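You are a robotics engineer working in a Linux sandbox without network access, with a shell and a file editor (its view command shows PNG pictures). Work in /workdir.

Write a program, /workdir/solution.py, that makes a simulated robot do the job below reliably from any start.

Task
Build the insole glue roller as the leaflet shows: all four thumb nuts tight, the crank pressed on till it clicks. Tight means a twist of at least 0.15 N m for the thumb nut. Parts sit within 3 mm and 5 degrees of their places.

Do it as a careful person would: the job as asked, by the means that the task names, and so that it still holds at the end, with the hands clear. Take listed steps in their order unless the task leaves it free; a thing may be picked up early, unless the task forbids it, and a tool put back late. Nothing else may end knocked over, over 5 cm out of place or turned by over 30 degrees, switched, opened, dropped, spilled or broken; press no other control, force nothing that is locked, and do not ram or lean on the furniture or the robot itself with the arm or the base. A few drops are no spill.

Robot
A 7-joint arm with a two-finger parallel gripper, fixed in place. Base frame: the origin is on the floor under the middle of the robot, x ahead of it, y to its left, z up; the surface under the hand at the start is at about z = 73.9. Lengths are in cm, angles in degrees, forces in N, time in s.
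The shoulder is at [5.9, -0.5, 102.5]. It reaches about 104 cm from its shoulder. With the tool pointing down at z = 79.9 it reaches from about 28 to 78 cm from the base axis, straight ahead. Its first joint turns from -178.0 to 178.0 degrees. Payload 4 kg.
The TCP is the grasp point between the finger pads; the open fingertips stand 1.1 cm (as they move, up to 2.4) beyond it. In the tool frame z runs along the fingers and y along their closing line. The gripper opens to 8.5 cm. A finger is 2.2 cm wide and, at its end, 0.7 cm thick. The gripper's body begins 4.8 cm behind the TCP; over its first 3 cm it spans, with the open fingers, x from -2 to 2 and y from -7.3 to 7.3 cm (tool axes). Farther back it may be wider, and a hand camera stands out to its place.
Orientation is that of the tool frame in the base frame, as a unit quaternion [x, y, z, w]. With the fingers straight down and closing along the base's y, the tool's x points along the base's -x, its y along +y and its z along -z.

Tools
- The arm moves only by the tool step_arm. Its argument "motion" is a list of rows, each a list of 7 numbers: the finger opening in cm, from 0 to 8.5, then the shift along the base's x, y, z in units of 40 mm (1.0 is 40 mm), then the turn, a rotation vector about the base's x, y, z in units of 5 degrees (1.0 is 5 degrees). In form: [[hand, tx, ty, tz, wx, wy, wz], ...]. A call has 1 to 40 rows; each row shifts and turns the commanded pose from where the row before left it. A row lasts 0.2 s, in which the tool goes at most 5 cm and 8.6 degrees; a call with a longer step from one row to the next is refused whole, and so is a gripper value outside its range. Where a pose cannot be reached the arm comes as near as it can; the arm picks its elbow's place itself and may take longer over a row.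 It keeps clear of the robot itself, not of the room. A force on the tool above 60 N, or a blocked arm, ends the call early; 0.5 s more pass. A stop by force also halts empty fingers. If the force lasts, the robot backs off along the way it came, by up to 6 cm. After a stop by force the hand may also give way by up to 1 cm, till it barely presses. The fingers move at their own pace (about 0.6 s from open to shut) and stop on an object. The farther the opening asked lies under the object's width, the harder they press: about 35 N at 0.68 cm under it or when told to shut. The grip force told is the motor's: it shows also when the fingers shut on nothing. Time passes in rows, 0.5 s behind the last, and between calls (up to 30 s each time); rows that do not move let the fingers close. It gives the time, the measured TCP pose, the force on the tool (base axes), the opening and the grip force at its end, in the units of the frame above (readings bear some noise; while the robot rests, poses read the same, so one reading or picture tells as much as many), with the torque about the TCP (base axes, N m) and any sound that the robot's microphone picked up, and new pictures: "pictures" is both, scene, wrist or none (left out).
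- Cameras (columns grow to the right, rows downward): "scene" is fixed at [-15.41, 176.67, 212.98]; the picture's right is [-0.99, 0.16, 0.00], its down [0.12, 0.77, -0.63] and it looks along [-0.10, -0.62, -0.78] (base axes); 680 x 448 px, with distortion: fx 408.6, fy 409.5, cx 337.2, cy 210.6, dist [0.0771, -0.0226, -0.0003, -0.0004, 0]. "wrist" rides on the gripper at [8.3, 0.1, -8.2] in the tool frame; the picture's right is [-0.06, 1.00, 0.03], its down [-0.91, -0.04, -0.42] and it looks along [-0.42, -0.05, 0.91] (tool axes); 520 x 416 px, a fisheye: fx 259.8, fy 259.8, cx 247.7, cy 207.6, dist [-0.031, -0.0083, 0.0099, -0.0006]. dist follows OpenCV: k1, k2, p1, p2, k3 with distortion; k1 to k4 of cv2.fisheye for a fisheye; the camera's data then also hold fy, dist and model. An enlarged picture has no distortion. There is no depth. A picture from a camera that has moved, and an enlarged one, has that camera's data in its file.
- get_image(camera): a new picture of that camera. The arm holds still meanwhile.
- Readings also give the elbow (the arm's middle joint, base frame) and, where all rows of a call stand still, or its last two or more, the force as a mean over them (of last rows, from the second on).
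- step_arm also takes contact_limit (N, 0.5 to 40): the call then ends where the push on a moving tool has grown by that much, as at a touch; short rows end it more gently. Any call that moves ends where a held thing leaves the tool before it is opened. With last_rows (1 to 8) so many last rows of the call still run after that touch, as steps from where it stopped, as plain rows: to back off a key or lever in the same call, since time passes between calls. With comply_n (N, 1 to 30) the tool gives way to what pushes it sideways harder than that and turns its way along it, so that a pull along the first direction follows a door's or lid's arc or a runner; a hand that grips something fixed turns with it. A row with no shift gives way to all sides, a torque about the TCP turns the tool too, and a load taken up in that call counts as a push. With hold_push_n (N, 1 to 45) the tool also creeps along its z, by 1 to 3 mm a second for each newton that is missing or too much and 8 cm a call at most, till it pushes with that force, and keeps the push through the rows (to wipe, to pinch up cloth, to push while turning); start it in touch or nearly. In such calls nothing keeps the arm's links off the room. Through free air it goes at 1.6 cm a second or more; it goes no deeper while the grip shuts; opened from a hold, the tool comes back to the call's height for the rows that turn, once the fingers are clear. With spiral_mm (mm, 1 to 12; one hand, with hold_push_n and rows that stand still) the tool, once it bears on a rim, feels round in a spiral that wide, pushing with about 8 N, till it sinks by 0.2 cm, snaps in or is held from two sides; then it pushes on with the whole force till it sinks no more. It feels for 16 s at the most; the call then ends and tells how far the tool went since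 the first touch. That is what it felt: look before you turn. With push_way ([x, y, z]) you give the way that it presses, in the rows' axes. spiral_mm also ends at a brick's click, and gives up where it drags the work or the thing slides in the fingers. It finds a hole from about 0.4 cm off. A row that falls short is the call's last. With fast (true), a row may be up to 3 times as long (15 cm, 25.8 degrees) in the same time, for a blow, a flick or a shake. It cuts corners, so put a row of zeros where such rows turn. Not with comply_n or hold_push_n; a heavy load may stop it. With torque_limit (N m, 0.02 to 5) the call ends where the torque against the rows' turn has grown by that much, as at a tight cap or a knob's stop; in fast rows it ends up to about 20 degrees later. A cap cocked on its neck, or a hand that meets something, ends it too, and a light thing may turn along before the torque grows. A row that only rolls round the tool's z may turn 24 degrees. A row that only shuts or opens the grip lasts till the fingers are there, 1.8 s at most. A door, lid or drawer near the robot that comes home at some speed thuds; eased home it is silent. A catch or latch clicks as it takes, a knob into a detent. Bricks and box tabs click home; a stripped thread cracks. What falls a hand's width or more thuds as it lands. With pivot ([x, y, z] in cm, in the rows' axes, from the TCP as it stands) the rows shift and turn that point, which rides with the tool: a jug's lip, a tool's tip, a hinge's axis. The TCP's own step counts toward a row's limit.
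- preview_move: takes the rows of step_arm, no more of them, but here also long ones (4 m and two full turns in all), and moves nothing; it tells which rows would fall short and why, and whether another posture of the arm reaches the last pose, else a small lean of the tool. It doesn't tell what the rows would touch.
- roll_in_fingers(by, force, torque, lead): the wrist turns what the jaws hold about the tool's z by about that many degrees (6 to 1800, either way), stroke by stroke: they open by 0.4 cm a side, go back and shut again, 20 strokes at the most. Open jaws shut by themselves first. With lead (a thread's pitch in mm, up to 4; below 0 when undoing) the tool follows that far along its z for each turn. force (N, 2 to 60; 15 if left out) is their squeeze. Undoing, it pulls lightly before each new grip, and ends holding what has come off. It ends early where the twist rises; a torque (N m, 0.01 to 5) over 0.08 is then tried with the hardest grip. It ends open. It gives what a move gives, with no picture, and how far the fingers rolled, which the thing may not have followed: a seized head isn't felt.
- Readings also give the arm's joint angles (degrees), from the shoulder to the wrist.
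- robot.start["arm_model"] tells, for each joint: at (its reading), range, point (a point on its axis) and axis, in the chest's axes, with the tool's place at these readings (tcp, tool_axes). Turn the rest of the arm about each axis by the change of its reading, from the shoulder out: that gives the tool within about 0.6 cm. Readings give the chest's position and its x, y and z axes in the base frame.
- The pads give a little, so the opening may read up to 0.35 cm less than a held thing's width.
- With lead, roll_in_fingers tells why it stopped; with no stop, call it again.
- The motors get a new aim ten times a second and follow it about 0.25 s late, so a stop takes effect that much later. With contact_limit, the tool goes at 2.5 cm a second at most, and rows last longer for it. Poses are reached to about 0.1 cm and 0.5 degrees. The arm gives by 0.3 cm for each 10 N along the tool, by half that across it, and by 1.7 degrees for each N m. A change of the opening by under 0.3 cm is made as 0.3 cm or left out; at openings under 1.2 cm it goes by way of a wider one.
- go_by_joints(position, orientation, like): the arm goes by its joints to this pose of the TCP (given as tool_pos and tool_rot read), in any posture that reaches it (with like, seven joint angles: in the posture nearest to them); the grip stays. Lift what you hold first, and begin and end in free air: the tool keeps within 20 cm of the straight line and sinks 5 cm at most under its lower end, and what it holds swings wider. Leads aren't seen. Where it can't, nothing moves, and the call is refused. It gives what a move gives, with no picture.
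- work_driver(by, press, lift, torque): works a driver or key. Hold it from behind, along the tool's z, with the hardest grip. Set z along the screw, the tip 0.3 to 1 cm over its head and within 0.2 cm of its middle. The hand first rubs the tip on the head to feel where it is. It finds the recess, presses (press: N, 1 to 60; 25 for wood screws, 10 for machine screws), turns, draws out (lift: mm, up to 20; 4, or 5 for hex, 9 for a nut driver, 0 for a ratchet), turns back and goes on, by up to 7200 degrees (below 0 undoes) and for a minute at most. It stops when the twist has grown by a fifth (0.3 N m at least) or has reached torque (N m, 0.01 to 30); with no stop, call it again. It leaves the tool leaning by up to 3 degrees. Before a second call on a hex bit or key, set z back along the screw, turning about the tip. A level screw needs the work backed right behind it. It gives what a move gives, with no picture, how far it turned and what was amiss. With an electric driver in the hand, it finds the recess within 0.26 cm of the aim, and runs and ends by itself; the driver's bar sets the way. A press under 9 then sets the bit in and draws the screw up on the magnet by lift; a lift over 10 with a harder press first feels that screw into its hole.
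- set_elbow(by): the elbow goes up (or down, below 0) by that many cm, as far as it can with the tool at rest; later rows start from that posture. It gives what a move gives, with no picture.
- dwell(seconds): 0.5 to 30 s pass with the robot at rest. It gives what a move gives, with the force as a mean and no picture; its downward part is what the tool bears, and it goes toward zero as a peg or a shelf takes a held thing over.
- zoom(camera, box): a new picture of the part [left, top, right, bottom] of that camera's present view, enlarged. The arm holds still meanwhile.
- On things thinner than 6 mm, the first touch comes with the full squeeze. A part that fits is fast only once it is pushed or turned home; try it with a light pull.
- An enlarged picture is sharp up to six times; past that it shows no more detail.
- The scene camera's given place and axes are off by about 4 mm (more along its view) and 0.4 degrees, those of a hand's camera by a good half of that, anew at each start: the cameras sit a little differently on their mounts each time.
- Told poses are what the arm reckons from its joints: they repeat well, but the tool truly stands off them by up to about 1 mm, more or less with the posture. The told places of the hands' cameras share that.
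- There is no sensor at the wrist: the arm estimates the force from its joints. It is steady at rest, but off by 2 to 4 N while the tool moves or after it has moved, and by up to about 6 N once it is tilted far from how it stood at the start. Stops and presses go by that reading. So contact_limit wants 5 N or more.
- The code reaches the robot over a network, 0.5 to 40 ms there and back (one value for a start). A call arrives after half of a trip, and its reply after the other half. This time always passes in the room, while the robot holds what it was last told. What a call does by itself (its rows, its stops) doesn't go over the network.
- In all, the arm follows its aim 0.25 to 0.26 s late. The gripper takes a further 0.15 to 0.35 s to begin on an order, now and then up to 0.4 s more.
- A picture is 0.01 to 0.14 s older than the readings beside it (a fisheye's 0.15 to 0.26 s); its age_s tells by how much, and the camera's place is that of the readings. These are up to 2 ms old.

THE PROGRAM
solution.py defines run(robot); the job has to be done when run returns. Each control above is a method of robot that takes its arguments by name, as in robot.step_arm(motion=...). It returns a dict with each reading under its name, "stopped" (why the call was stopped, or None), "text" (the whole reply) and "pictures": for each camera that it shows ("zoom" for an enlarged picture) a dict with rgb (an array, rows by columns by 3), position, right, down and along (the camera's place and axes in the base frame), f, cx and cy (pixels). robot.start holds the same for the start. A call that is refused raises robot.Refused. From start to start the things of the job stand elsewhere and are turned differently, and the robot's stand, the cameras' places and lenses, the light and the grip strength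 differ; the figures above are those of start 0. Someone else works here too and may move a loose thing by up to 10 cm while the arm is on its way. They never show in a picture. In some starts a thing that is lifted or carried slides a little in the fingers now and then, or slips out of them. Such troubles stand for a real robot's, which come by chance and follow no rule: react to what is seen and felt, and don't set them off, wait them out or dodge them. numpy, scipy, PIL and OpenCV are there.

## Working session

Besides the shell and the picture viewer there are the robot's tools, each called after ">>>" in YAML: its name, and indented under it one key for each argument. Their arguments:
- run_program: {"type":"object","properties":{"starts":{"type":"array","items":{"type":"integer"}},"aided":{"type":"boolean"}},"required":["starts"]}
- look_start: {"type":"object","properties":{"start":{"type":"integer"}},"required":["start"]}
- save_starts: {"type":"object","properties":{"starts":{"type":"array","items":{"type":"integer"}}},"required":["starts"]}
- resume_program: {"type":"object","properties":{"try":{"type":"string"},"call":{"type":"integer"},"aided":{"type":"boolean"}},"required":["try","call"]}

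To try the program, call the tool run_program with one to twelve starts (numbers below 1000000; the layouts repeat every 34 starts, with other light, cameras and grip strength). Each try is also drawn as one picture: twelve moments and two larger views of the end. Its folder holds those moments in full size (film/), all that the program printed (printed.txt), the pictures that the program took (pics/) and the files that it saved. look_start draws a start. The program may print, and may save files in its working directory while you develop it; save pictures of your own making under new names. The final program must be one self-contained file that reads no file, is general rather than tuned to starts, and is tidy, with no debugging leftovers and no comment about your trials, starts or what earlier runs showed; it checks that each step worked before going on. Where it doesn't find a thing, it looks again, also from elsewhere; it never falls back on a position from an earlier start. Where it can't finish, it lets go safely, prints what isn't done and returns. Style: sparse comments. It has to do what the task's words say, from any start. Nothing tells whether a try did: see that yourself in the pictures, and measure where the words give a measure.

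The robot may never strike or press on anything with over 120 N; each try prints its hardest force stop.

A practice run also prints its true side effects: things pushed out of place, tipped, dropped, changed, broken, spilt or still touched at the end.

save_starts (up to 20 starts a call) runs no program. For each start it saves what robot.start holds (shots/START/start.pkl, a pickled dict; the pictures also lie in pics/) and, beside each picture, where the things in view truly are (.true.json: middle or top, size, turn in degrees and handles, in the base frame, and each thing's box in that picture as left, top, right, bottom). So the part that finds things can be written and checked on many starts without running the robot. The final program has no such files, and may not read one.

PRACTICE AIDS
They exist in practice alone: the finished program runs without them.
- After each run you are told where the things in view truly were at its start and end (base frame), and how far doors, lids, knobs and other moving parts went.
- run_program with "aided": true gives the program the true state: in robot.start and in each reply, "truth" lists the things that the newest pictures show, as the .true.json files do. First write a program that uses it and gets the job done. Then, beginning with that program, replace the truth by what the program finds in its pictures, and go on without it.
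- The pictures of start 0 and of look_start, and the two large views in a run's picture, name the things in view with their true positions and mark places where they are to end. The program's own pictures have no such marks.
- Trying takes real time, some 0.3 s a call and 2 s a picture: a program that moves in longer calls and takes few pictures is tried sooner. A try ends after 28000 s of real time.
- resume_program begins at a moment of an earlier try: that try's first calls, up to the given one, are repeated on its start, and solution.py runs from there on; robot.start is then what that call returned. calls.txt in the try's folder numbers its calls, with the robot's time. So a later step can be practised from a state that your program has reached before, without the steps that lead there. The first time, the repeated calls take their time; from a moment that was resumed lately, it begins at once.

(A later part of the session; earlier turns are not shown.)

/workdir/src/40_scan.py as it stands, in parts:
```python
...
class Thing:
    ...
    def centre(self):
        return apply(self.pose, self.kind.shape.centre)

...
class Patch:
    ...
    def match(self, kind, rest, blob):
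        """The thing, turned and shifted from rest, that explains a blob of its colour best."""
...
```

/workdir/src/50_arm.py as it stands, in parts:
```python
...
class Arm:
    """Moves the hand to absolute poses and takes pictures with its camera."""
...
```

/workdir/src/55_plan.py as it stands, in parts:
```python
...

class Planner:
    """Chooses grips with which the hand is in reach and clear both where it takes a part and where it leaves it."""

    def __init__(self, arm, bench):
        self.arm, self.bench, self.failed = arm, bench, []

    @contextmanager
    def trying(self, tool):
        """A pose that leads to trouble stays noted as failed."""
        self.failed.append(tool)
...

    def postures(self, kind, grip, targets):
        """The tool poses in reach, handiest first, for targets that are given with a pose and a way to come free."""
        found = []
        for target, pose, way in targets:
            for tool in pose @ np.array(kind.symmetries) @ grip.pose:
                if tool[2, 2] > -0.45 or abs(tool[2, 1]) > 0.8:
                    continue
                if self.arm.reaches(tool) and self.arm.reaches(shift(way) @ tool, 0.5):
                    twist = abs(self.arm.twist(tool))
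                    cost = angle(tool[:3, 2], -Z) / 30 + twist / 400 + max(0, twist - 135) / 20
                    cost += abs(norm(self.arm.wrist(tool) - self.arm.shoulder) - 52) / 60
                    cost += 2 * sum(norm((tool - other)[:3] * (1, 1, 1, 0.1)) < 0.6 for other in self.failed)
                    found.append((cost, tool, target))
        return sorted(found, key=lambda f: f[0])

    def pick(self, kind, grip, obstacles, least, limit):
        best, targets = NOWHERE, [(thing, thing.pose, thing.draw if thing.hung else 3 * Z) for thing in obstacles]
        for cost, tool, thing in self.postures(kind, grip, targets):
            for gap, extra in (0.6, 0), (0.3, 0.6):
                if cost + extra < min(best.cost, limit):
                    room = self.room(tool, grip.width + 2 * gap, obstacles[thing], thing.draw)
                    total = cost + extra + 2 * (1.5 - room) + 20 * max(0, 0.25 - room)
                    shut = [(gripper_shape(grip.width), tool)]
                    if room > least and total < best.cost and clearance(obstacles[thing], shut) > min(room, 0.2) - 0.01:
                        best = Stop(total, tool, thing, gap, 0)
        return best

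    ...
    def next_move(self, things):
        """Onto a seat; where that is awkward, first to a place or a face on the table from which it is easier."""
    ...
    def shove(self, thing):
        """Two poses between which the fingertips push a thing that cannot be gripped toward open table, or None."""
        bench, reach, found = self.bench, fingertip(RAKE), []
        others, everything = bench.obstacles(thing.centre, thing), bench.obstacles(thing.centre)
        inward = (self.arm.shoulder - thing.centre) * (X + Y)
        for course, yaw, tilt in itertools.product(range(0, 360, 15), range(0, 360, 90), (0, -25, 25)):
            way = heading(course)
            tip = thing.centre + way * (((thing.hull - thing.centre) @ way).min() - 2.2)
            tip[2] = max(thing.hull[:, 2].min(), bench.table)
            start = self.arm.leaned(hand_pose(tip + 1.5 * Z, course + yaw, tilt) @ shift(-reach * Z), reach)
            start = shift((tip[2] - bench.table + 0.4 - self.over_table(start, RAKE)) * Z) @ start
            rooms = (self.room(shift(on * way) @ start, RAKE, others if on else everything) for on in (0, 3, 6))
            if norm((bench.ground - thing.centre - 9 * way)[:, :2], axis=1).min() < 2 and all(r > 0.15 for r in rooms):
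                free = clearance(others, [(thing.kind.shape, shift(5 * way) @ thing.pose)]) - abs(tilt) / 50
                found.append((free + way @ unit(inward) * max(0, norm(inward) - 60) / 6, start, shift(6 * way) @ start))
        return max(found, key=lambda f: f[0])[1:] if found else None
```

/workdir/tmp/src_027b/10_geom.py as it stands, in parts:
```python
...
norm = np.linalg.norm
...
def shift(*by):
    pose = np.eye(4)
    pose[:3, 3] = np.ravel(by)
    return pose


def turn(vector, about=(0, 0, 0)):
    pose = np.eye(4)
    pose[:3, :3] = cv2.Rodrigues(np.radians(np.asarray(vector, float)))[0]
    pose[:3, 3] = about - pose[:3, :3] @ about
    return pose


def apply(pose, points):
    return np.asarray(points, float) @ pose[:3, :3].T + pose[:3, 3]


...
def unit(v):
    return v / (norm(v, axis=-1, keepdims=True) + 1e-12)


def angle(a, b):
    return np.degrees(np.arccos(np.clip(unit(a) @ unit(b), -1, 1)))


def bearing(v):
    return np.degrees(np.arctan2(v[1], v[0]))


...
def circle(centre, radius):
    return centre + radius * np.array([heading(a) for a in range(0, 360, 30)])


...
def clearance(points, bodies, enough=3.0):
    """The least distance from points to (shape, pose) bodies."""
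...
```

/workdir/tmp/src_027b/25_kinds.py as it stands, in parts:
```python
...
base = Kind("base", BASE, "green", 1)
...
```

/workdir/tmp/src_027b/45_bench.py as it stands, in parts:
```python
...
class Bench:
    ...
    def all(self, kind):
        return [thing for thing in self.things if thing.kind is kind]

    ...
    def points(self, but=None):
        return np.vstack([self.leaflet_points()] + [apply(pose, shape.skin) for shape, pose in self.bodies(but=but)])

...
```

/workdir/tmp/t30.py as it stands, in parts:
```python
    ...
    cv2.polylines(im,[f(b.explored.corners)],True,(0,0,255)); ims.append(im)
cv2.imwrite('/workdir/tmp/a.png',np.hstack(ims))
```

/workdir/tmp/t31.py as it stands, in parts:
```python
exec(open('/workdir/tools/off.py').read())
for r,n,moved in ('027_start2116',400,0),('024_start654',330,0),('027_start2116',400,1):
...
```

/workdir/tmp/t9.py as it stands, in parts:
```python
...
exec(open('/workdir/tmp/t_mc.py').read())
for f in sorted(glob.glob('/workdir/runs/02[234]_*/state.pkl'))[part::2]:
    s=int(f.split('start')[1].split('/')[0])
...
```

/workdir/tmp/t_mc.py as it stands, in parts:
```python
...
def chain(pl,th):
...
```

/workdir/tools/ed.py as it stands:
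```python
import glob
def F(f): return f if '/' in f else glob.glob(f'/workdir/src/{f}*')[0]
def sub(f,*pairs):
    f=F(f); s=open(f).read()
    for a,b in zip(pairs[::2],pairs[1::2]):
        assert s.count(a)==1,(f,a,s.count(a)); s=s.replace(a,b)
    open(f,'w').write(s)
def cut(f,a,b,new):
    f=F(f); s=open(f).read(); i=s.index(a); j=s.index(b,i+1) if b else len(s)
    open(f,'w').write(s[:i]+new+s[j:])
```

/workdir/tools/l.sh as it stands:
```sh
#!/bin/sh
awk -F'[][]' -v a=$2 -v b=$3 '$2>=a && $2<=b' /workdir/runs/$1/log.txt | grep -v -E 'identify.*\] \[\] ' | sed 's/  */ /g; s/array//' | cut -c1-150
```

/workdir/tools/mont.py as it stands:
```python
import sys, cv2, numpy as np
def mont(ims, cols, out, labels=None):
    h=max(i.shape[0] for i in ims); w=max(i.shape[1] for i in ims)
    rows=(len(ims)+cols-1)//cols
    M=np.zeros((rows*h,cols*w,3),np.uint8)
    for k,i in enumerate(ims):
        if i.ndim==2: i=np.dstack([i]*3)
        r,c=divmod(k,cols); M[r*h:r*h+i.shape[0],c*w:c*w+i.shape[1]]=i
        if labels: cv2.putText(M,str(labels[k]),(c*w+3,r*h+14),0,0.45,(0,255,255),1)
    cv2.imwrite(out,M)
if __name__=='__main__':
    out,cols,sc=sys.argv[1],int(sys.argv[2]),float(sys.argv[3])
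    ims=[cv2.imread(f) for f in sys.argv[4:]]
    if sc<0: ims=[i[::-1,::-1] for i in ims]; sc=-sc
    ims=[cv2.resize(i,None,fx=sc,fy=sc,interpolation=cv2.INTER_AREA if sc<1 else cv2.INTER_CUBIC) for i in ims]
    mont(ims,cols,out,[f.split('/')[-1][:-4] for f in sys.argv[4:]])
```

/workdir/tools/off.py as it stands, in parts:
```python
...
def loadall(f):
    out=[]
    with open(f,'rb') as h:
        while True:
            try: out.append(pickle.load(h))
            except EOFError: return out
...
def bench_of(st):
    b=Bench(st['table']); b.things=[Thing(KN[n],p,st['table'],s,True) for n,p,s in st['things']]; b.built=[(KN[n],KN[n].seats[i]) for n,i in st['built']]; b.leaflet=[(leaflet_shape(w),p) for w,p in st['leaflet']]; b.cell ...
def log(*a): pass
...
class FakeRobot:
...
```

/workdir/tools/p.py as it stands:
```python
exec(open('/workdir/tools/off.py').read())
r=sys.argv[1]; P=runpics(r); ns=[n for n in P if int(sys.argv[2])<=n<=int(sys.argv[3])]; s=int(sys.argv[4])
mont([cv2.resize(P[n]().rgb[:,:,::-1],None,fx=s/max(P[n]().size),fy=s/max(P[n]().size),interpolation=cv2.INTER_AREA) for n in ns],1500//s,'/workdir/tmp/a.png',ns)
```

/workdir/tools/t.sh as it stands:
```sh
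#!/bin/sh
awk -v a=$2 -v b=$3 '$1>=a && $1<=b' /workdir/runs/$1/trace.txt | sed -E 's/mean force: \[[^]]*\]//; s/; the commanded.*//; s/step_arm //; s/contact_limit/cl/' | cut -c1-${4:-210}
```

```bash
cd /workdir && PYTHONPATH=tools python - <<'E'
from ed import *
sub('55_', '''class Planner:
''', '''def rocked(tool, by):
    """The hand leaned along its closing line; a narrow part tips along with it when the fingers shut."""
    return turn(by * unit(np.cross(Z, tool[:3, 1])), apply(tool, 1.7 * Z)) @ tool if by else tool


class Planner:
''',
'''    def postures(self, kind, grip, targets):''','''    def postures(self, kind, grip, targets, rocks=(0,)):''',
'''        for target, pose, way in targets:
            for tool in pose @ np.array(kind.symmetries) @ grip.pose:
''','''        for (target, pose, way), rock in itertools.product(targets, rocks):
            for tool in (rocked(square, rock) for square in pose @ np.array(kind.symmetries) @ grip.pose):
''',
'''                    found.append((cost, tool, target))
''','''                    found.append((cost + 3 * bool(rock) + abs(rock) / 4, tool, target))
''',
'''        for cost, tool, thing in self.postures(kind, grip, targets):
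''','''        may_rock = least < 0 and grip.width < 3 and kind.spins <= 2 and kind is not crank
        for cost, tool, thing in self.postures(kind, grip, targets, (0, -7, 7, -14, 14) if may_rock else (0,)):
''',
'''                free = clearance(others, [(thing.kind.shape, shift(5 * way) @ thing.pose)]) - abs(tilt) / 50
                found.append((free + way @ unit(inward) * max(0, norm(inward) - 60) / 6, start, shift(6 * way) @ start))
''','''                free = clearance(others, [(thing.kind.shape, shift(5 * way) @ thing.pose)])
                nearer = way @ unit(inward) * max(0, norm(inward) - 60) / 6
                found.append((free - 5 * (free < 0) + nearer - abs(tilt) / 50, start, shift(6 * way) @ start))
''')
E
cat > tmp/t32.py <<'E'
import sys; sys.argv[1:]=['x']
exec(open('/workdir/tmp/t_mc.py').read())
for r,n,moved in ('027_start2116',400,0),('024_start654',330,0),('027_start2116',400,1),('024_start654',330,1):
    st=min(loadall(f'/workdir/runs/{r}/state.pkl'),key=lambda s:abs(s['n']-n)); b=bench_of(st); arm=Arm(FakeRobot(8)); arm.shoulder=st['shoulder']; pl=Planner(arm,b)
    thing=b.all(middle_bearing)[0]
    if moved: thing.pose=shift(48.7,-61.2,b.table)@turn((-67+180)*Z)
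    t=time.time(); p=pl.next_move([thing]); print(r,moved,round(time.time()-t),p and (p.grip.cost,p.grip.width,p.pick.cost,p.pick.gap,angle(p.pick.tool[:3,2],-Z),np.degrees(np.arcsin(p.pick.tool[2,1])),p.place.cost))
    s=pl.shove(thing); print('  shove',s and bearing(s[1][:3,3]-s[0][:3,3]),chain(pl,thing))
E
python tmp/t32.py
```

```text
027_start2116 0 2 (0.0, 1.78, np.float64(5.512950895018496), 0.6, np.float64(7.000000000928333), np.float64(-6.999999999994997), np.float64(0.23094978998237425))
  shove -90.0 ['r7/0w1.78', 'D0/0w1.78']
024_start654 0 2 (0.0, 1.78, np.float64(5.510951511061341), 0.6, np.float64(7.000000000927341), np.float64(-6.9999999999940155), np.float64(0.2151878289830773))
  shove -90.0 ['r7/0w1.78', 'D0/0w1.78']
027_start2116 1 4 (1.9, 1.78, np.float64(11.78145890320718), 0.6, np.float64(30.731642874402755), np.float64(6.9999999999929985), np.float64(1.115533239785055))
  shove None ['r31/30w1.78', 'D0/0w1.78']
024_start654 1 4 (0.8333333333333333, 1.78, np.float64(7.802869123908735), 0.6, np.float64(8.057312715468905), np.float64(-6.9999999999929985), np.float64(0.3709432127255532))
  shove None ['r8/4w1.78', 'D0/0w1.78']
```

```bash
cd /workdir && sed 's/02\[234\]_/02[234567]_/' tmp/t9.py > tmp/t9b.py && (OMP_NUM_THREADS=1 python tmp/t9b.py 0 > tmp/o0.txt 2>&1 & OMP_NUM_THREADS=1 python tmp/t9b.py 1 > tmp/o1.txt 2>&1; wait); cat tmp/o0.txt; echo; cat tmp/o1.txt
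```

```text
Still running in the background as job /tmp/bash_jobs.1000/1d5ca365d235 (pid 11306).
```

```bash
cd /workdir; cat /tmp/bash_jobs.1000/1d5ca365d235/rc 2>&1; pgrep -af t9b; cat tmp/o0.txt; echo; cat tmp/o1.txt; echo; grep -n 'rocked' src/*.py; cmp solution.py tmp/final_a.py && echo same
```

```text
0
1 242 middle 7.7 | 21 242 bottom 7.3 r:middle | 32 342 r:bottom | 114 444 | 185 343 | 256 444 | 330 343 | 400 444 r:crank | 444 444 | 510 343 feed p 8.0 | 583 343 | 654 443 r:middle | 802 342 r:buffer | 879 343 | 1048 444 | 1120 342 r:bottom | 1165 444 r:glue t | 1247 242 r:bottom FAIL bottom bearing r:buffer FAIL thumb nut | 480 444 r:buffer | 1165 444 r:glue t | 1285 443 | 2079 343 | 2155 342 | 2230 342 r:buffer | 2308 242 | 2116 444 r:middle | 2415 342 | 2485 343 | 2556 343 FAIL feed plate middle 7.4 | 2628 443 r:buffer | 2698 444 | 
11 443 | 30 242 | 6 343 middle 7.4 r:thumb  | 149 242 | 221 443 middle 7.3 r:buffer | 294 444 no rubber roller | 365 444 feed p 7.3 | 439 444 | 480 444 r:buffer | 547 443 | 619 444 | 694 242 middle 7.4 | 767 442 r:crank | 844 444 | 917 444 | 1075 242 bottom 7.3 r:middle | 1146 343 | 1200 443 r:buffer | 1285 442 | 619 444 | 917 444 | 1247 141 r:bottom r:buffer | 2040 343 feed p 7.9 | 2116 444 r:middle | 2193 442 middle 7.3 r:buffer | 2266 444 | 1247 141 r:bottom | 2343 444 | 2450 444 | 2520 443 | 2591 444 | 2663 443 | 
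src/55_plan.py:15:def rocked(tool, by):
src/55_plan.py:52:            for tool in (rocked(square, rock) for square in pose @ np.array(kind.symmetries) @ grip.pose):
same
```

```bash
cd /workdir && sed -n '1,60p' runs/027_start2556/log.txt | cut -c1-170; cat > tmp/t33.py <<'E'
exec(open('/workdir/tools/off.py').read())
ims=[]
for r in '027_start2556','025_start1247':
    st=loadall(f'/workdir/runs/{r}/state.pkl')[0]; b=bench_of(st)
    print(r,'occupied' in st,[(t.kind.name,t.centre.round(1).tolist(),round(t.score,2)) for t in b.things if t.kind in(trough,feed_plate,bottom_bearing,nut,base)])
    im=np.full((740,740,3),255,np.uint8); f=lambda p:np.rint((p[:,:2]-b.base.centre[:2])*(6,-6)+370).astype(int)
    for u in f(b.ground): cv2.circle(im,tuple(u),2,(210,210,210),-1)
    for u in f(b.points()): cv2.circle(im,tuple(u),1,(0,0,0),-1)
    for t in b.things: cv2.putText(im,t.kind.name[:8],tuple(f(t.centre[None])[0]),0,.45,(255,0,0),1)
    cv2.polylines(im,[f(b.explored.corners)],True,(0,0,255)); ims.append(im)
cv2.imwrite('/workdir/tmp/a.png',np.hstack(ims))
E
python tmp/t33.py
```

```text
[22]   identify [37.7  52.84] [('rubber roller', 0.95), ('ribbed roller', 0.9), ('cradle', 0.88)]  8.33
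[23]   identify [37.74  7.94] [('buffer sleeve', 0.98)]  6.33
[24]   identify [28.32 27.25] []  2.83
[25]   identify [20.55 46.54] []  0.7
[26]   identify [70.17  4.93] [('bottom bearing', 0.97), ('buffer sleeve', 0.96), ('thumb nut', 0.95), ('thumb nut', 0.84)]  3.64
[27]   identify [46.35 -5.45] [('bearing cover', 0.95), ('buffer sleeve', 0.95)]  3.65
[28]   identify [62.54 30.96] [('bottom bearing', 0.97), ('thumb nut', 0.96)]  0.55
[29]   identify [53.36  8.64] [('bearing cover', 0.98)]  0.74
[30]   identify [70.35 19.88] [('buffer sleeve', 0.97)]  0.27
[31]   identify [63.75 20.84] []  0.18
[34]   identify [17.28 50.11] [('top bridge', 0.96)]  2.74
[35]   identify [27.36 28.01] [('glue trough', 0.9)]  2.4
[39]   identify [40.92  1.69] [('middle bearing', 0.81), ('crank', 0.65)]  5.08
[40]   identify [64.46 -8.32] []  0.23
[41]   identify [82.98  9.15] []  0.45
[42]   identify [ 76.73 -12.14] [('thumb nut', 0.86)]  0.31
[45]   identify [39.86  6.61] []  1.35
[46]   identify [82.84  9.  ] [('middle bearing', 0.98)]  0.22
[47]   identify [91.14 28.6 ] [('feed plate', 0.75)]  1.31
[47] missing []
[47] SNAP 79.1
[47] glue trough direct cost 0.0 0.49 0.64 w 5.8 tilt 0.0 0.0 drop 0
[56]   inhand [ 0.   -0.09  0.02] [-0.06 -0.66  0.23] [0.24 0.19] 5.85 20.6
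[58]   inhand [ 1.46 -0.02  0.51] [-0.37 -9.89  0.2 ] [0.31 0.31] 5.85 20.3
[61]   left -0.16 want 0 entry 0.23 [ 1.2  0.  -1.2]
[66]   seen [ 0.   -0.02 -0.2  -0.15] [0.46 0.41]
[66] TROUBLE the glue trough does not sit on its seat
[72]   identify [36.88  7.87] [('feed plate', 0.86)] dropped 3.12
[85]   examined glue trough [47.13 34.68 81.64] 4 [48.49 31.97 80.25] 56.78 0.78
[85] glue trough RELAY cost 1.5 0.61 2.43 w 5.8 tilt 11.78 45.0 drop 0.09
[94]   inhand [ 0.09  0.1  -0.29] [0.02 0.44 0.06] [0.96 0.9 ] 5.8 20.5
[96]   inhand [ 0.1   0.14 -0.3 ] [0.06 0.5  0.15] [0.97 0.88] 5.8 20.6
[116]   examined glue trough [ 61.   -25.    74.29] 4 [ 60.9  -24.82  74.29] 0.0 0.83
[116] glue trough direct cost 0.0 0.22 0.64 w 5.8 tilt 0.0 0.0 drop 0
[125]   inhand [-0.02 -0.02 -0.  ] [-0.18  0.34 -0.06] [0.94 0.88] 5.8 20.3
[127]   inhand [-0.02 -0.02  0.02] [-0.    0.26  0.03] [0.91 0.85] 5.8 19.8
[130]   left 0.17 want 0 entry 0.23 [-1.   1.2  4.4]
[135]   seen [ 0.   -0.03  0.09 -0.18] [0.91 0.86]
[135] SNAP 285.0
[135] bottom bearing direct cost 0.2 0.3 1.54 w 1.78 tilt 0.0 0.0 drop 0.3
[144]   inhand [ 0.03 -0.01  0.14] [-0.14  0.16 -0.05] [1.04 0.98] 1.79 24.7
[146]   inhand [ 0.04 -0.    0.16] [ 0.24  0.64 -0.12] [1.04 0.98] 1.79 24.7
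[149]   left 0.48 want 0.3 entry 14.11 [-0.1  0.8 -1.7]
[154]   seen [-0.02 -0.   -0.01  0.09] [1.04 0.99]
[154] SNAP 325.3
[154] bottom bearing direct cost 0.2 0.32 1.55 w 1.78 tilt 0.0 0.0 drop 0.3
[163]   inhand [0.02 0.   0.18] [ 0.21  0.58 -0.09] [1.04 0.98] 1.79 24.8
[165]   inhand [ 0.05 -0.    0.12] [ 0.15  0.6  -0.09] [1.04 0.98] 1.79 24.3
[168]   left 0.48 want 0.3 entry 14.11 [ 0.  -0.7 -2.7]
[173]   seen [-0.02 -0.01 -0.01  0.2 ] [1.04 0.99]
[173] SNAP 367.1
[173] ribbed roller direct cost 0.0 0.35 0.84 w 4.38 tilt 0.0 0.0 drop 0
[182]   inhand [-0.04  0.    0.12] [ 0.   -0.67 -0.09] [0.81 0.76] 4.37 27.7
[184]   inhand [-0.04 -0.01  0.13] [ 0.   -0.76 -0.1 ] [0.84 0.78] 4.37 27.7
[187]   left 0.21 want 0 entry 0.51 [-0.8  0.5  3.7]
[192]   seen [-0.01 -0.01 -0.03  0.37] [0.9  0.85]
[192] SNAP 407.6
[206]   examined feed plate [38.93  7.92 76.23] 4 [38.75  7.75 76.23] 0.0 0.79
[206] feed plate direct cost 0.0 0.5 1.66 w 5.28 tilt 0.0 0.0 drop 0.3
[215]   inhand [-0.12  0.02  0.11] [-2.32  0.71  0.04] [0.77 0.82] 5.32 27.7
027_start2556 True [('base', [48.9, 28.5, 81.1], 1.0), ('bottom bearing', [69.2, 5.5, 74.8], 0.97), ('thumb nut', [62.3, 10.8, 73.9], 0.95), ('thumb nut', [67.9, -7.4, 73.9], 0.84), ('bottom bearing', [62.6, 31.1, 74.8], 0.97), ('thumb nut', [63.1, 21.5, 73.9], 0.96), ('glue trough', [27.5, 28.1, 74.3], 0.9), ('thumb nut', [76.4, -11.9, 73.9], 0.86), ('feed plate', [85.7, 25.1, 76.2], 0.75)]
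025_start1247 True [('base', [37.7, 54.5, 80.9], 1.0), ('feed plate', [30.7, 37.5, 76.1], 0.89), ('thumb nut', [49.4, 46.2, 73.8], 0.93), ('glue trough', [16.3, 50.2, 74.2], 0.75), ('bottom bearing', [24.5, 45.8, 74.7], np.float64(0.58)), ('thumb nut', [66.8, 15.5, 73.8], 0.96), ('thumb nut', [54.3, 55.1, 73.8], 0.96), ('bottom bearing', [24.4, 45.9, 74.7], 0.85), ('thumb nut', [66.8, 15.5, 73.8], 0.94)]
```

View /workdir/tmp/a.png

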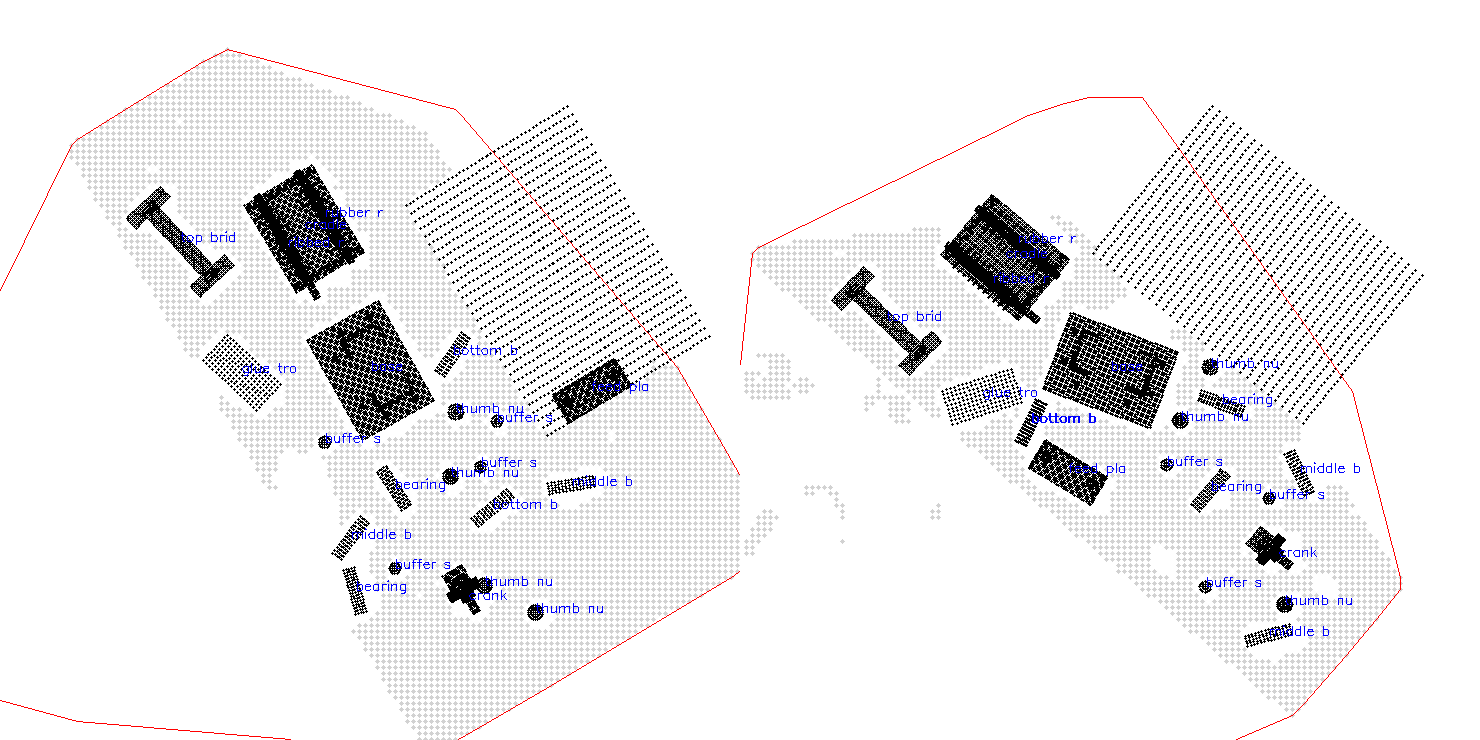

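```bash
cd /workdir && python tools/p.py 027_start2556 44 72 300; sh tools/t.sh 027_start2556 48 66 | cut -c1-200
```

```text
48 29 {} 88.3 [27.48, 28.11, 91.64] [-0.5, 0.0, 0.2] [0.15, -0.02, 0.06] 8.51 0.0 [29.5, 18.4, -28.7, 113.8, 11.2, 50.4, 72.5] 
50 9 {} 90.8 [27.5, 28.13, 82.23] [-0.2, 1.3, 1.5] [-0.39, -0.1, 0.14] 8.51 0.0 [36.2, 29.0, -21.6, 121.1, 18.8, 33.2, 66.0] 
52 5 {} 92.4 [27.45, 28.12, 82.77] [-0.5, 0.8, -0.4] [-0.14, -0.02, -0.14] 7.03 0.1 [35.8, 28.3, -22.1, 120.8, 18.3, 34.1, 66.4] 
53 23 {'cl': 8} 97.5 [27.44, 28.04, 75.86] [-1.3, 1.0, 1.6] [-0.08, -0.17, 0.35] 7.03 0.0 [41.5, 37.5, -14.8, 123.9, 24.8, 21.4, 60.7] 
54 4 {} 99.2 [27.44, 28.05, 75.87] [-1.7, 0.8, 4.6] [-0.03, -0.2, 0.35] 5.85 20.9 [41.4, 37.5, -14.8, 123.9, 24.8, 21.5, 60.7] 
55 4 {} 100.6 [27.44, 28.03, 75.87] [-1.2, 1.1, 3.7] [-0.11, -0.1, 0.34] 5.85 20.6 [41.4, 37.5, -14.8, 123.9, 24.8, 21.5, 60.7] 
57 36 {} 108.6 [50.19, 29.12, 93.2] [-1.8, 1.0, 0.9] [-0.15, -0.36, -0.03] 5.85 20.3 [49.5, 36.6, 28.1, 79.7, -17.5, 68.0, -80.3] 
59 3 {} 109.9 [50.2, 29.12, 93.21] [-1.9, 1.0, 0.8] [-0.14, -0.37, -0.03] 5.85 21.0 [49.5, 36.6, 28.1, 79.7, -17.5, 68.0, -80.3] 
60 40 {'cl': 8} 118.4 [50.16, 29.18, 77.47] [-0.9, 0.5, -0.4] [-0.05, -0.15, 0.06] 5.8 20.3 [46.8, 48.8, 22.8, 89.0, -23.4, 46.9, -75.6] 
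61 4 {'cl': 8} 119.7 [50.16, 29.21, 77.2] [1.2, 0.0, -1.2] [0.04, 0.31, 0.17] 5.8 20.4 [46.8, 49.0, 22.7, 89.1, -23.5, 46.7, -75.6] 
62 5 {} 121.4 [50.16, 29.21, 77.21] [1.3, 0.1, -0.7] [0.04, 0.33, 0.17] 6.36 0.0 [46.8, 49.0, 22.8, 89.1, -23.5, 46.7, -75.6] 
63 5 {} 122.9 [50.21, 29.2, 78.68] [-1.5, 2.0, -0.4] [-0.38, -0.23, -0.13] 6.36 0.0 [47.1, 47.7, 23.3, 88.6, -22.8, 48.5, -76.1] 
64 9 {} 125.2 [50.15, 29.17, 92.57] [-1.2, 0.2, 0.2] [0.24, -0.15, -0.08] 6.36 0.0 [49.0, 36.8, 27.1, 80.2, -17.1, 66.9, -80.6] 
65 4 {} 127.0 [50.15, 29.17, 92.57] [-1.1, 0.3, 0.2] [0.23, -0.13, -0.08] 8.51 0.0 [49.0, 36.8, 27.1, 80.2, -17.1, 66.9, -80.6] 
```

View /workdir/tmp/a.png

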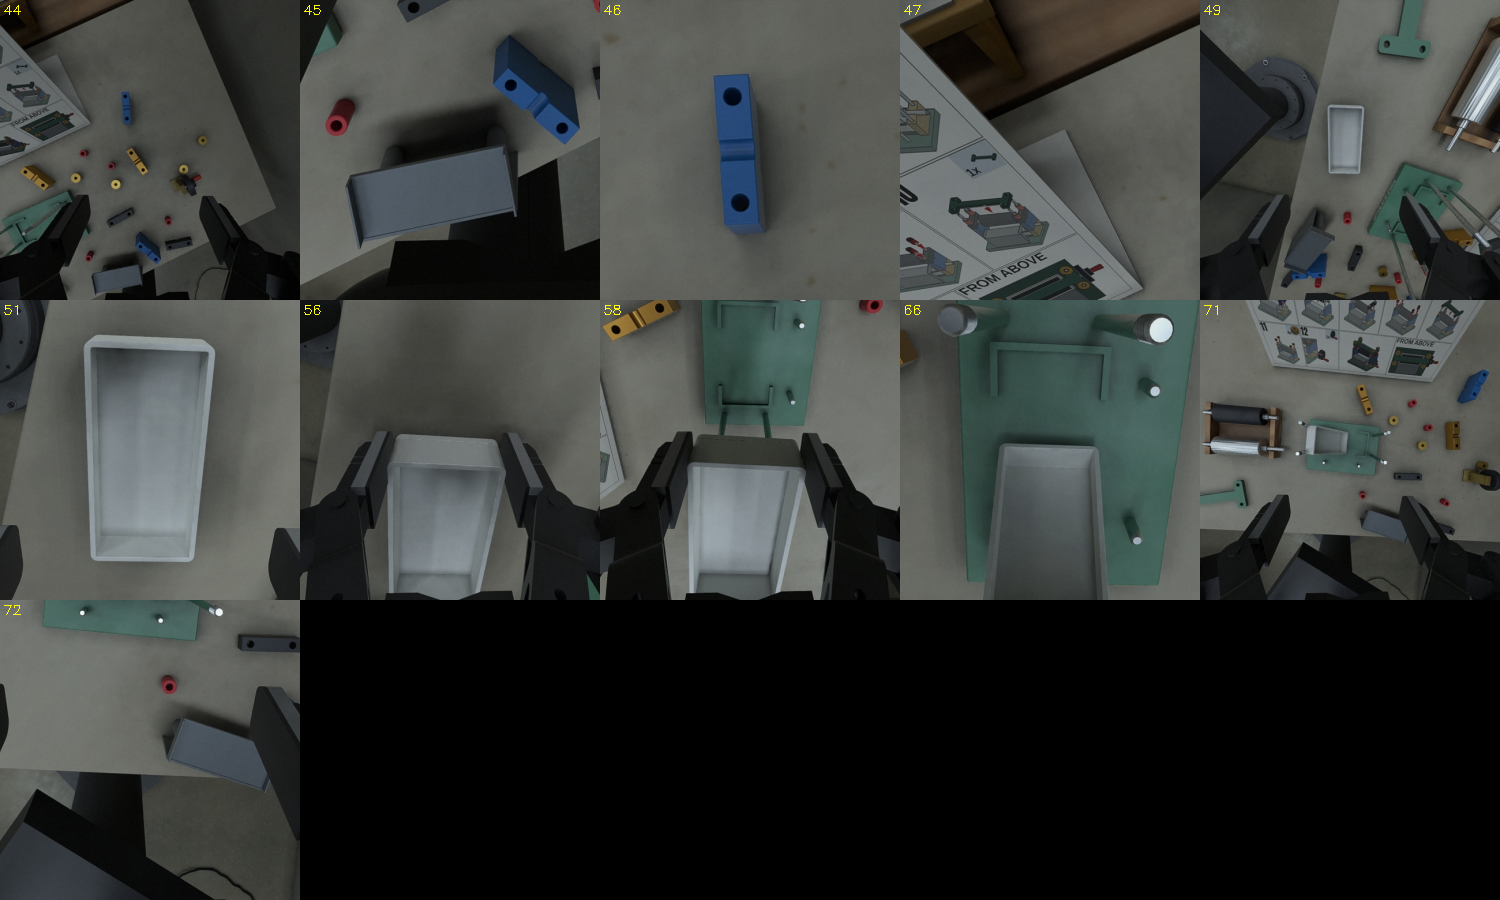

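```bash
cd /workdir && python - <<'E'
import glob,re,collections,numpy as np
D=collections.defaultdict(list)
for f in sorted(glob.glob('runs/02[2-7]_*/log.txt')):
    last=None
    for l in open(f):
        m=re.match(r'\[(\d+)\] (.*) (direct|RELAY) .* w (\S+) ',l)
        if m: last=(m[2],float(m[4]))
        if 'inhand' in l and last:
            s=max(float(x) for x in re.findall(r'\[([^\]]*)\]',l)[-1].split()); D[last].append((s,f.split('/')[1],l.split()[0])); last=None
for k,v in sorted(D.items()):
    v.sort(); print(k,len(v),[x[0] for x in v[:8]],v[0][1:],v[1][1:] if len(v)>1 else '')
E
python tools/p.py 026_start2155 38 60 300; sh tools/l.sh 026_start2155 36 70 | cut -c1-160
```

```text
('bearing cover', 1.78) 41 [0.95, 0.97, 1.02, 1.03, 1.03, 1.03, 1.03, 1.03] ('027_start2415', '[247]') ('027_start2116', '[511]')
('bearing cover', 7.58) 117 [1.0, 1.0, 1.0, 1.0, 1.01, 1.01, 1.01, 1.01] ('023_start400', '[203]') ('024_start619', '[312]')
('bottom bearing', 1.78) 142 [0.9, 1.0, 1.01, 1.01, 1.01, 1.01, 1.01, 1.02] ('025_start1075', '[117]') ('024_start767', '[78]')
('bottom bearing', 3.19) 2 [1.02, 1.05] ('024_start917', '[152]') ('025_start1285', '[369]')
('bottom bearing', 7.58) 66 [0.31, 0.42, 0.86, 0.97, 0.99, 0.99, 1.01, 1.01] ('024_start510', '[222]') ('026_start2040', '[138]')
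('buffer sleeve', 1.8) 281 [0.21, 0.26, 0.29, 0.55, 0.59, 0.95, 0.96, 0.96] ('027_start2663', '[251]') ('027_start2415', '[351]')
('crank', 2.2) 97 [0.33, 0.42, 0.51, 0.66, 0.67, 0.67, 0.67, 0.68] ('027_start2556', '[653]') ('022_start6', '[568]')
('crank', 5.5) 19 [0.85, 0.86, 0.87, 0.87, 0.88, 0.89, 0.9, 0.91] ('024_start510', '[1167]') ('025_start917', '[908]')
('feed plate', 0.18) 21 [0.51, 0.62, 0.63, 0.63, 0.73, 0.74, 0.8, 0.81] ('025_start1120', '[292]') ('026_start2079', '[641]')
('feed plate', 0.26) 1 [0.98] ('026_start2079', '[407]') 
('feed plate', 5.28) 85 [0.73, 0.75, 0.76, 0.76, 0.77, 0.77, 0.78, 0.78] ('026_start2079', '[515]') ('025_start1247', '[330]')
('glue trough', 5.28) 1 [0.9] ('026_start1285', '[86]') 
('glue trough', 5.8) 133 [0.24, 0.41, 0.61, 0.77, 0.77, 0.79, 0.8, 0.81] ('027_start2556', '[56]') ('026_start2155', '[45]')
('middle bearing', 1.78) 126 [0.99, 1.02, 1.02, 1.03, 1.03, 1.03, 1.03, 1.03] ('027_start2116', '[439]') ('025_start480', '[275]')
('middle bearing', 7.58) 27 [0.92, 0.98, 0.99, 1.0, 1.01, 1.01, 1.01, 1.01] ('025_start1120', '[390]') ('025_start1075', '[271]')
('ribbed roller', 4.38) 74 [0.55, 0.64, 0.65, 0.67, 0.68, 0.69, 0.69, 0.7] ('023_start439', '[126]') ('025_start480', '[137]')
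('rubber roller', 4.38) 72 [0.8, 0.81, 0.82, 0.83, 0.85, 0.85, 0.85, 0.86] ('026_start2040', '[385]') ('026_start2040', '[363]')
('thumb nut', 2.4) 279 [0.21, 0.24, 0.29, 0.94, 0.98, 0.98, 0.98, 0.98] ('022_start11', '[390]') ('022_start6', '[538]')
('top bridge', 2.2) 6 [0.9, 0.91, 0.97, 0.99, 0.99, 1.0] ('024_start583', '[451]') ('027_start2415', '[398]')
('top bridge', 2.4) 73 [0.92, 0.92, 0.92, 0.93, 0.94, 0.94, 0.94, 0.94] ('024_start694', '[362]') ('026_start2079', '[1125]')
[36] identify [41.56 18.13] [('bearing cover', 0.99)] 0.9
[36] missing []
[36] SNAP 73.8
[36] glue trough direct cost 0.0 0.31 0.65 w 5.8 tilt 0.0 0.0 drop 0
[45] inhand [1.44 0.01 0.16] [-0.05 -0.38 0.47] [0.39 0.41] 5.79 17.7
[47] inhand [0.02 0.06 0.1 ] [ 0. -0.14 0.36] [0.45 0.41] 5.79 18.2
[48] TROUBLE forced put-back glue trough
[50] inhand [1.47 0.02 0.1 ] [ 0.07 -0.36 0.29] [0.38 0.39] 5.79 18.0
[58] glue trough direct cost 0.0 0.08 0.68 w 5.8 tilt 0.0 0.0 drop 0
[62] identify [65.14 -5.28] [('glue trough', 0.85)] 0.81
```

View /workdir/tmp/a.png

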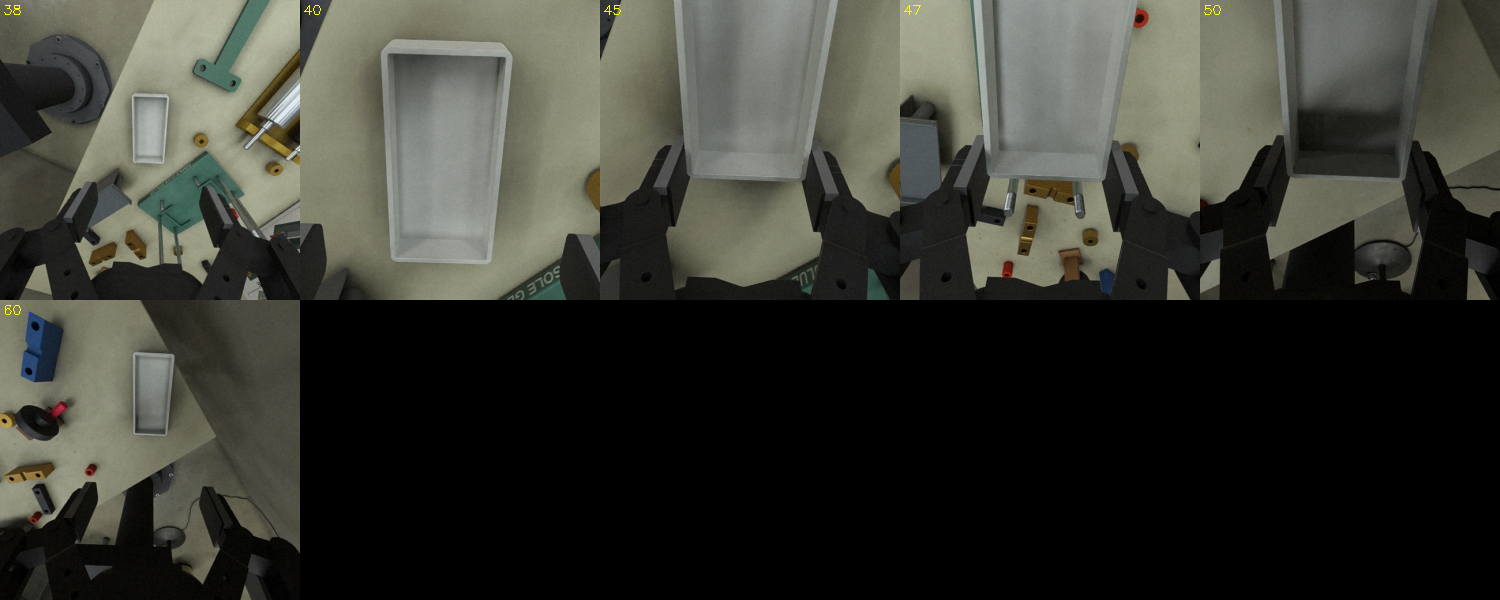

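```bash
cd /workdir && python - <<'E'
import glob,re,collections,numpy as np
R=[]
for f in sorted(glob.glob('runs/02[2-7]_*/log.txt')):
    last=None; L=open(f).read().split('\n')
    for i,l in enumerate(L):
        m=re.match(r'\[(\d+)\] (.*) (direct|RELAY) .* w (\S+) ',l)
        if m: last=(m[2],m[3],float(m[4]))
        if 'inhand' in l and last:
            a=[np.array(x.split(),float) for x in re.findall(r'\[([^\]]*)\]',l)[1:]]
            nxt=next((x for x in L[i+1:] if 'TROUBLE' in x or 'SNAP' in x or 'direct' in x or 'RELAY' in x),'')
            R.append((np.linalg.norm(a[0]),a[2].max(),f.split('/')[1],l.split()[0],last,a[0],a[1][1],nxt[:70])); last=None
print(len(R),np.percentile([r[0] for r in R],[50,90,98]))
for r in sorted(R,key=lambda r:-r[0]):
    if r[0]>0.6 or r[1]<0.62: print('%.2f'%r[0],*r[1:])
E
```

```text
1663 [0.13928388 0.37743601 0.49769867]
2.27 0.29 027_start2663 [426] ('thumb nut', 'direct', 2.4) [ 1.14  0.   -1.96] 35.49 [442] SNAP 975.0
2.12 0.21 022_start11 [390] ('thumb nut', 'direct', 2.4) [ 0.9  -0.01 -1.92] 34.96 [411] SNAP 1575.9
1.74 0.21 027_start2663 [251] ('buffer sleeve', 'direct', 1.8) [ 0.77 -0.01 -1.56] -28.63 [251] TROUBLE the buffer sleeve is not in the fingers
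1.71 0.24 022_start6 [538] ('thumb nut', 'direct', 2.4) [ 1.03 -0.    1.37] -27.48 [559] SNAP 1881.9
1.51 0.62 026_start2079 [641] ('feed plate', 'RELAY', 0.18) [-1.27  0.04  0.81] 11.51 [642] TROUBLE stopped in row 8: the held thing left the tool; the comm
1.50 0.74 026_start2079 [361] ('feed plate', 'RELAY', 0.18) [ 0.21 -0.04  1.48] 11.52 [368] feed plate direct cost 0.0 0.07 1.84 w 5.28 tilt 0.0 0.0 drop 0.
1.49 0.26 027_start2415 [351] ('buffer sleeve', 'direct', 1.8) [-0.14 -0.01 -1.48] -22.81 [360] SNAP 798.4
1.45 0.41 026_start2155 [45] ('glue trough', 'direct', 5.8) [1.44 0.01 0.16] -0.38 [48] TROUBLE forced put-back glue trough
1.19 0.55 027_start2520 [370] ('buffer sleeve', 'direct', 1.8) [ 0.63 -0.01 -1.01] -31.44 [370] TROUBLE the buffer sleeve is not in the fingers
1.09 0.29 022_start1 [325] ('buffer sleeve', 'direct', 1.8) [-0.36  0.04  1.03] -29.67 [326] TROUBLE stopped in row 20: the held thing left the tool; the com
0.87 0.42 026_start2040 [138] ('bottom bearing', 'RELAY', 7.58) [ 0.68  0.02 -0.54] 27.45 [145] bottom bearing direct cost 0.2 0.38 1.85 w 1.78 tilt 0.0 0.0 dro
0.86 0.59 025_start1285 [837] ('buffer sleeve', 'RELAY', 1.8) [ 0.68 -0.01 -0.53] 12.26 [838] TROUBLE stopped in row 23: the held thing left the tool; the com
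0.80 0.95 024_start767 [152] ('feed plate', 'RELAY', 0.18) [-0.52 -0.12  0.6 ] -7.8 [159] feed plate RELAY cost 9.4 2.35 1.05 w 0.18 tilt 60.0 30.0 drop 0
0.69 0.76 027_start2628 [135] ('feed plate', 'direct', 5.28) [0.06 0.03 0.69] 3.35 [145] SNAP 310.8
0.66 0.99 025_start1285 [789] ('buffer sleeve', 'direct', 1.8) [-0.15 -0.    0.64] -0.54 [806] TROUBLE the buffer sleeve does not sit on its seat
0.43 0.31 024_start510 [222] ('bottom bearing', 'RELAY', 7.58) [-0.4  -0.03  0.15] 15.62 [229] bottom bearing RELAY cost 3.5 1.63 2.07 w 7.58 tilt 45.0 45.0 dr
0.32 0.55 023_start439 [126] ('ribbed roller', 'direct', 4.38) [-0.11 -0.06  0.29] -0.61 [136] SNAP 289.3
0.28 0.33 027_start2556 [653] ('crank', 'direct', 2.2) [ 0.14  0.01 -0.24] -1.46 
0.24 0.61 025_start1285 [82] ('glue trough', 'RELAY', 5.8) [-0.21 -0.05  0.1 ] -11.73 [89] glue trough direct cost 0.0 0.12 0.53 w 5.8 tilt 0.0 0.0 drop 0
0.17 0.42 022_start6 [568] ('crank', 'direct', 2.2) [ 0.07 -0.01 -0.15] -0.9 
0.12 0.51 025_start1120 [292] ('feed plate', 'RELAY', 0.18) [-0.09 -0.04  0.07] 0.3 [299] feed plate direct cost 0.0 2.23 1.53 w 5.28 tilt 0.0 0.0 drop 0.
0.11 0.51 022_start11 [424] ('crank', 'direct', 2.2) [ 0.05 -0.02 -0.1 ] -0.61 
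0.09 0.24 027_start2556 [56] ('glue trough', 'direct', 5.8) [ 0.   -0.09  0.02] -0.66 [66] TROUBLE the glue trough does not sit on its seat
```

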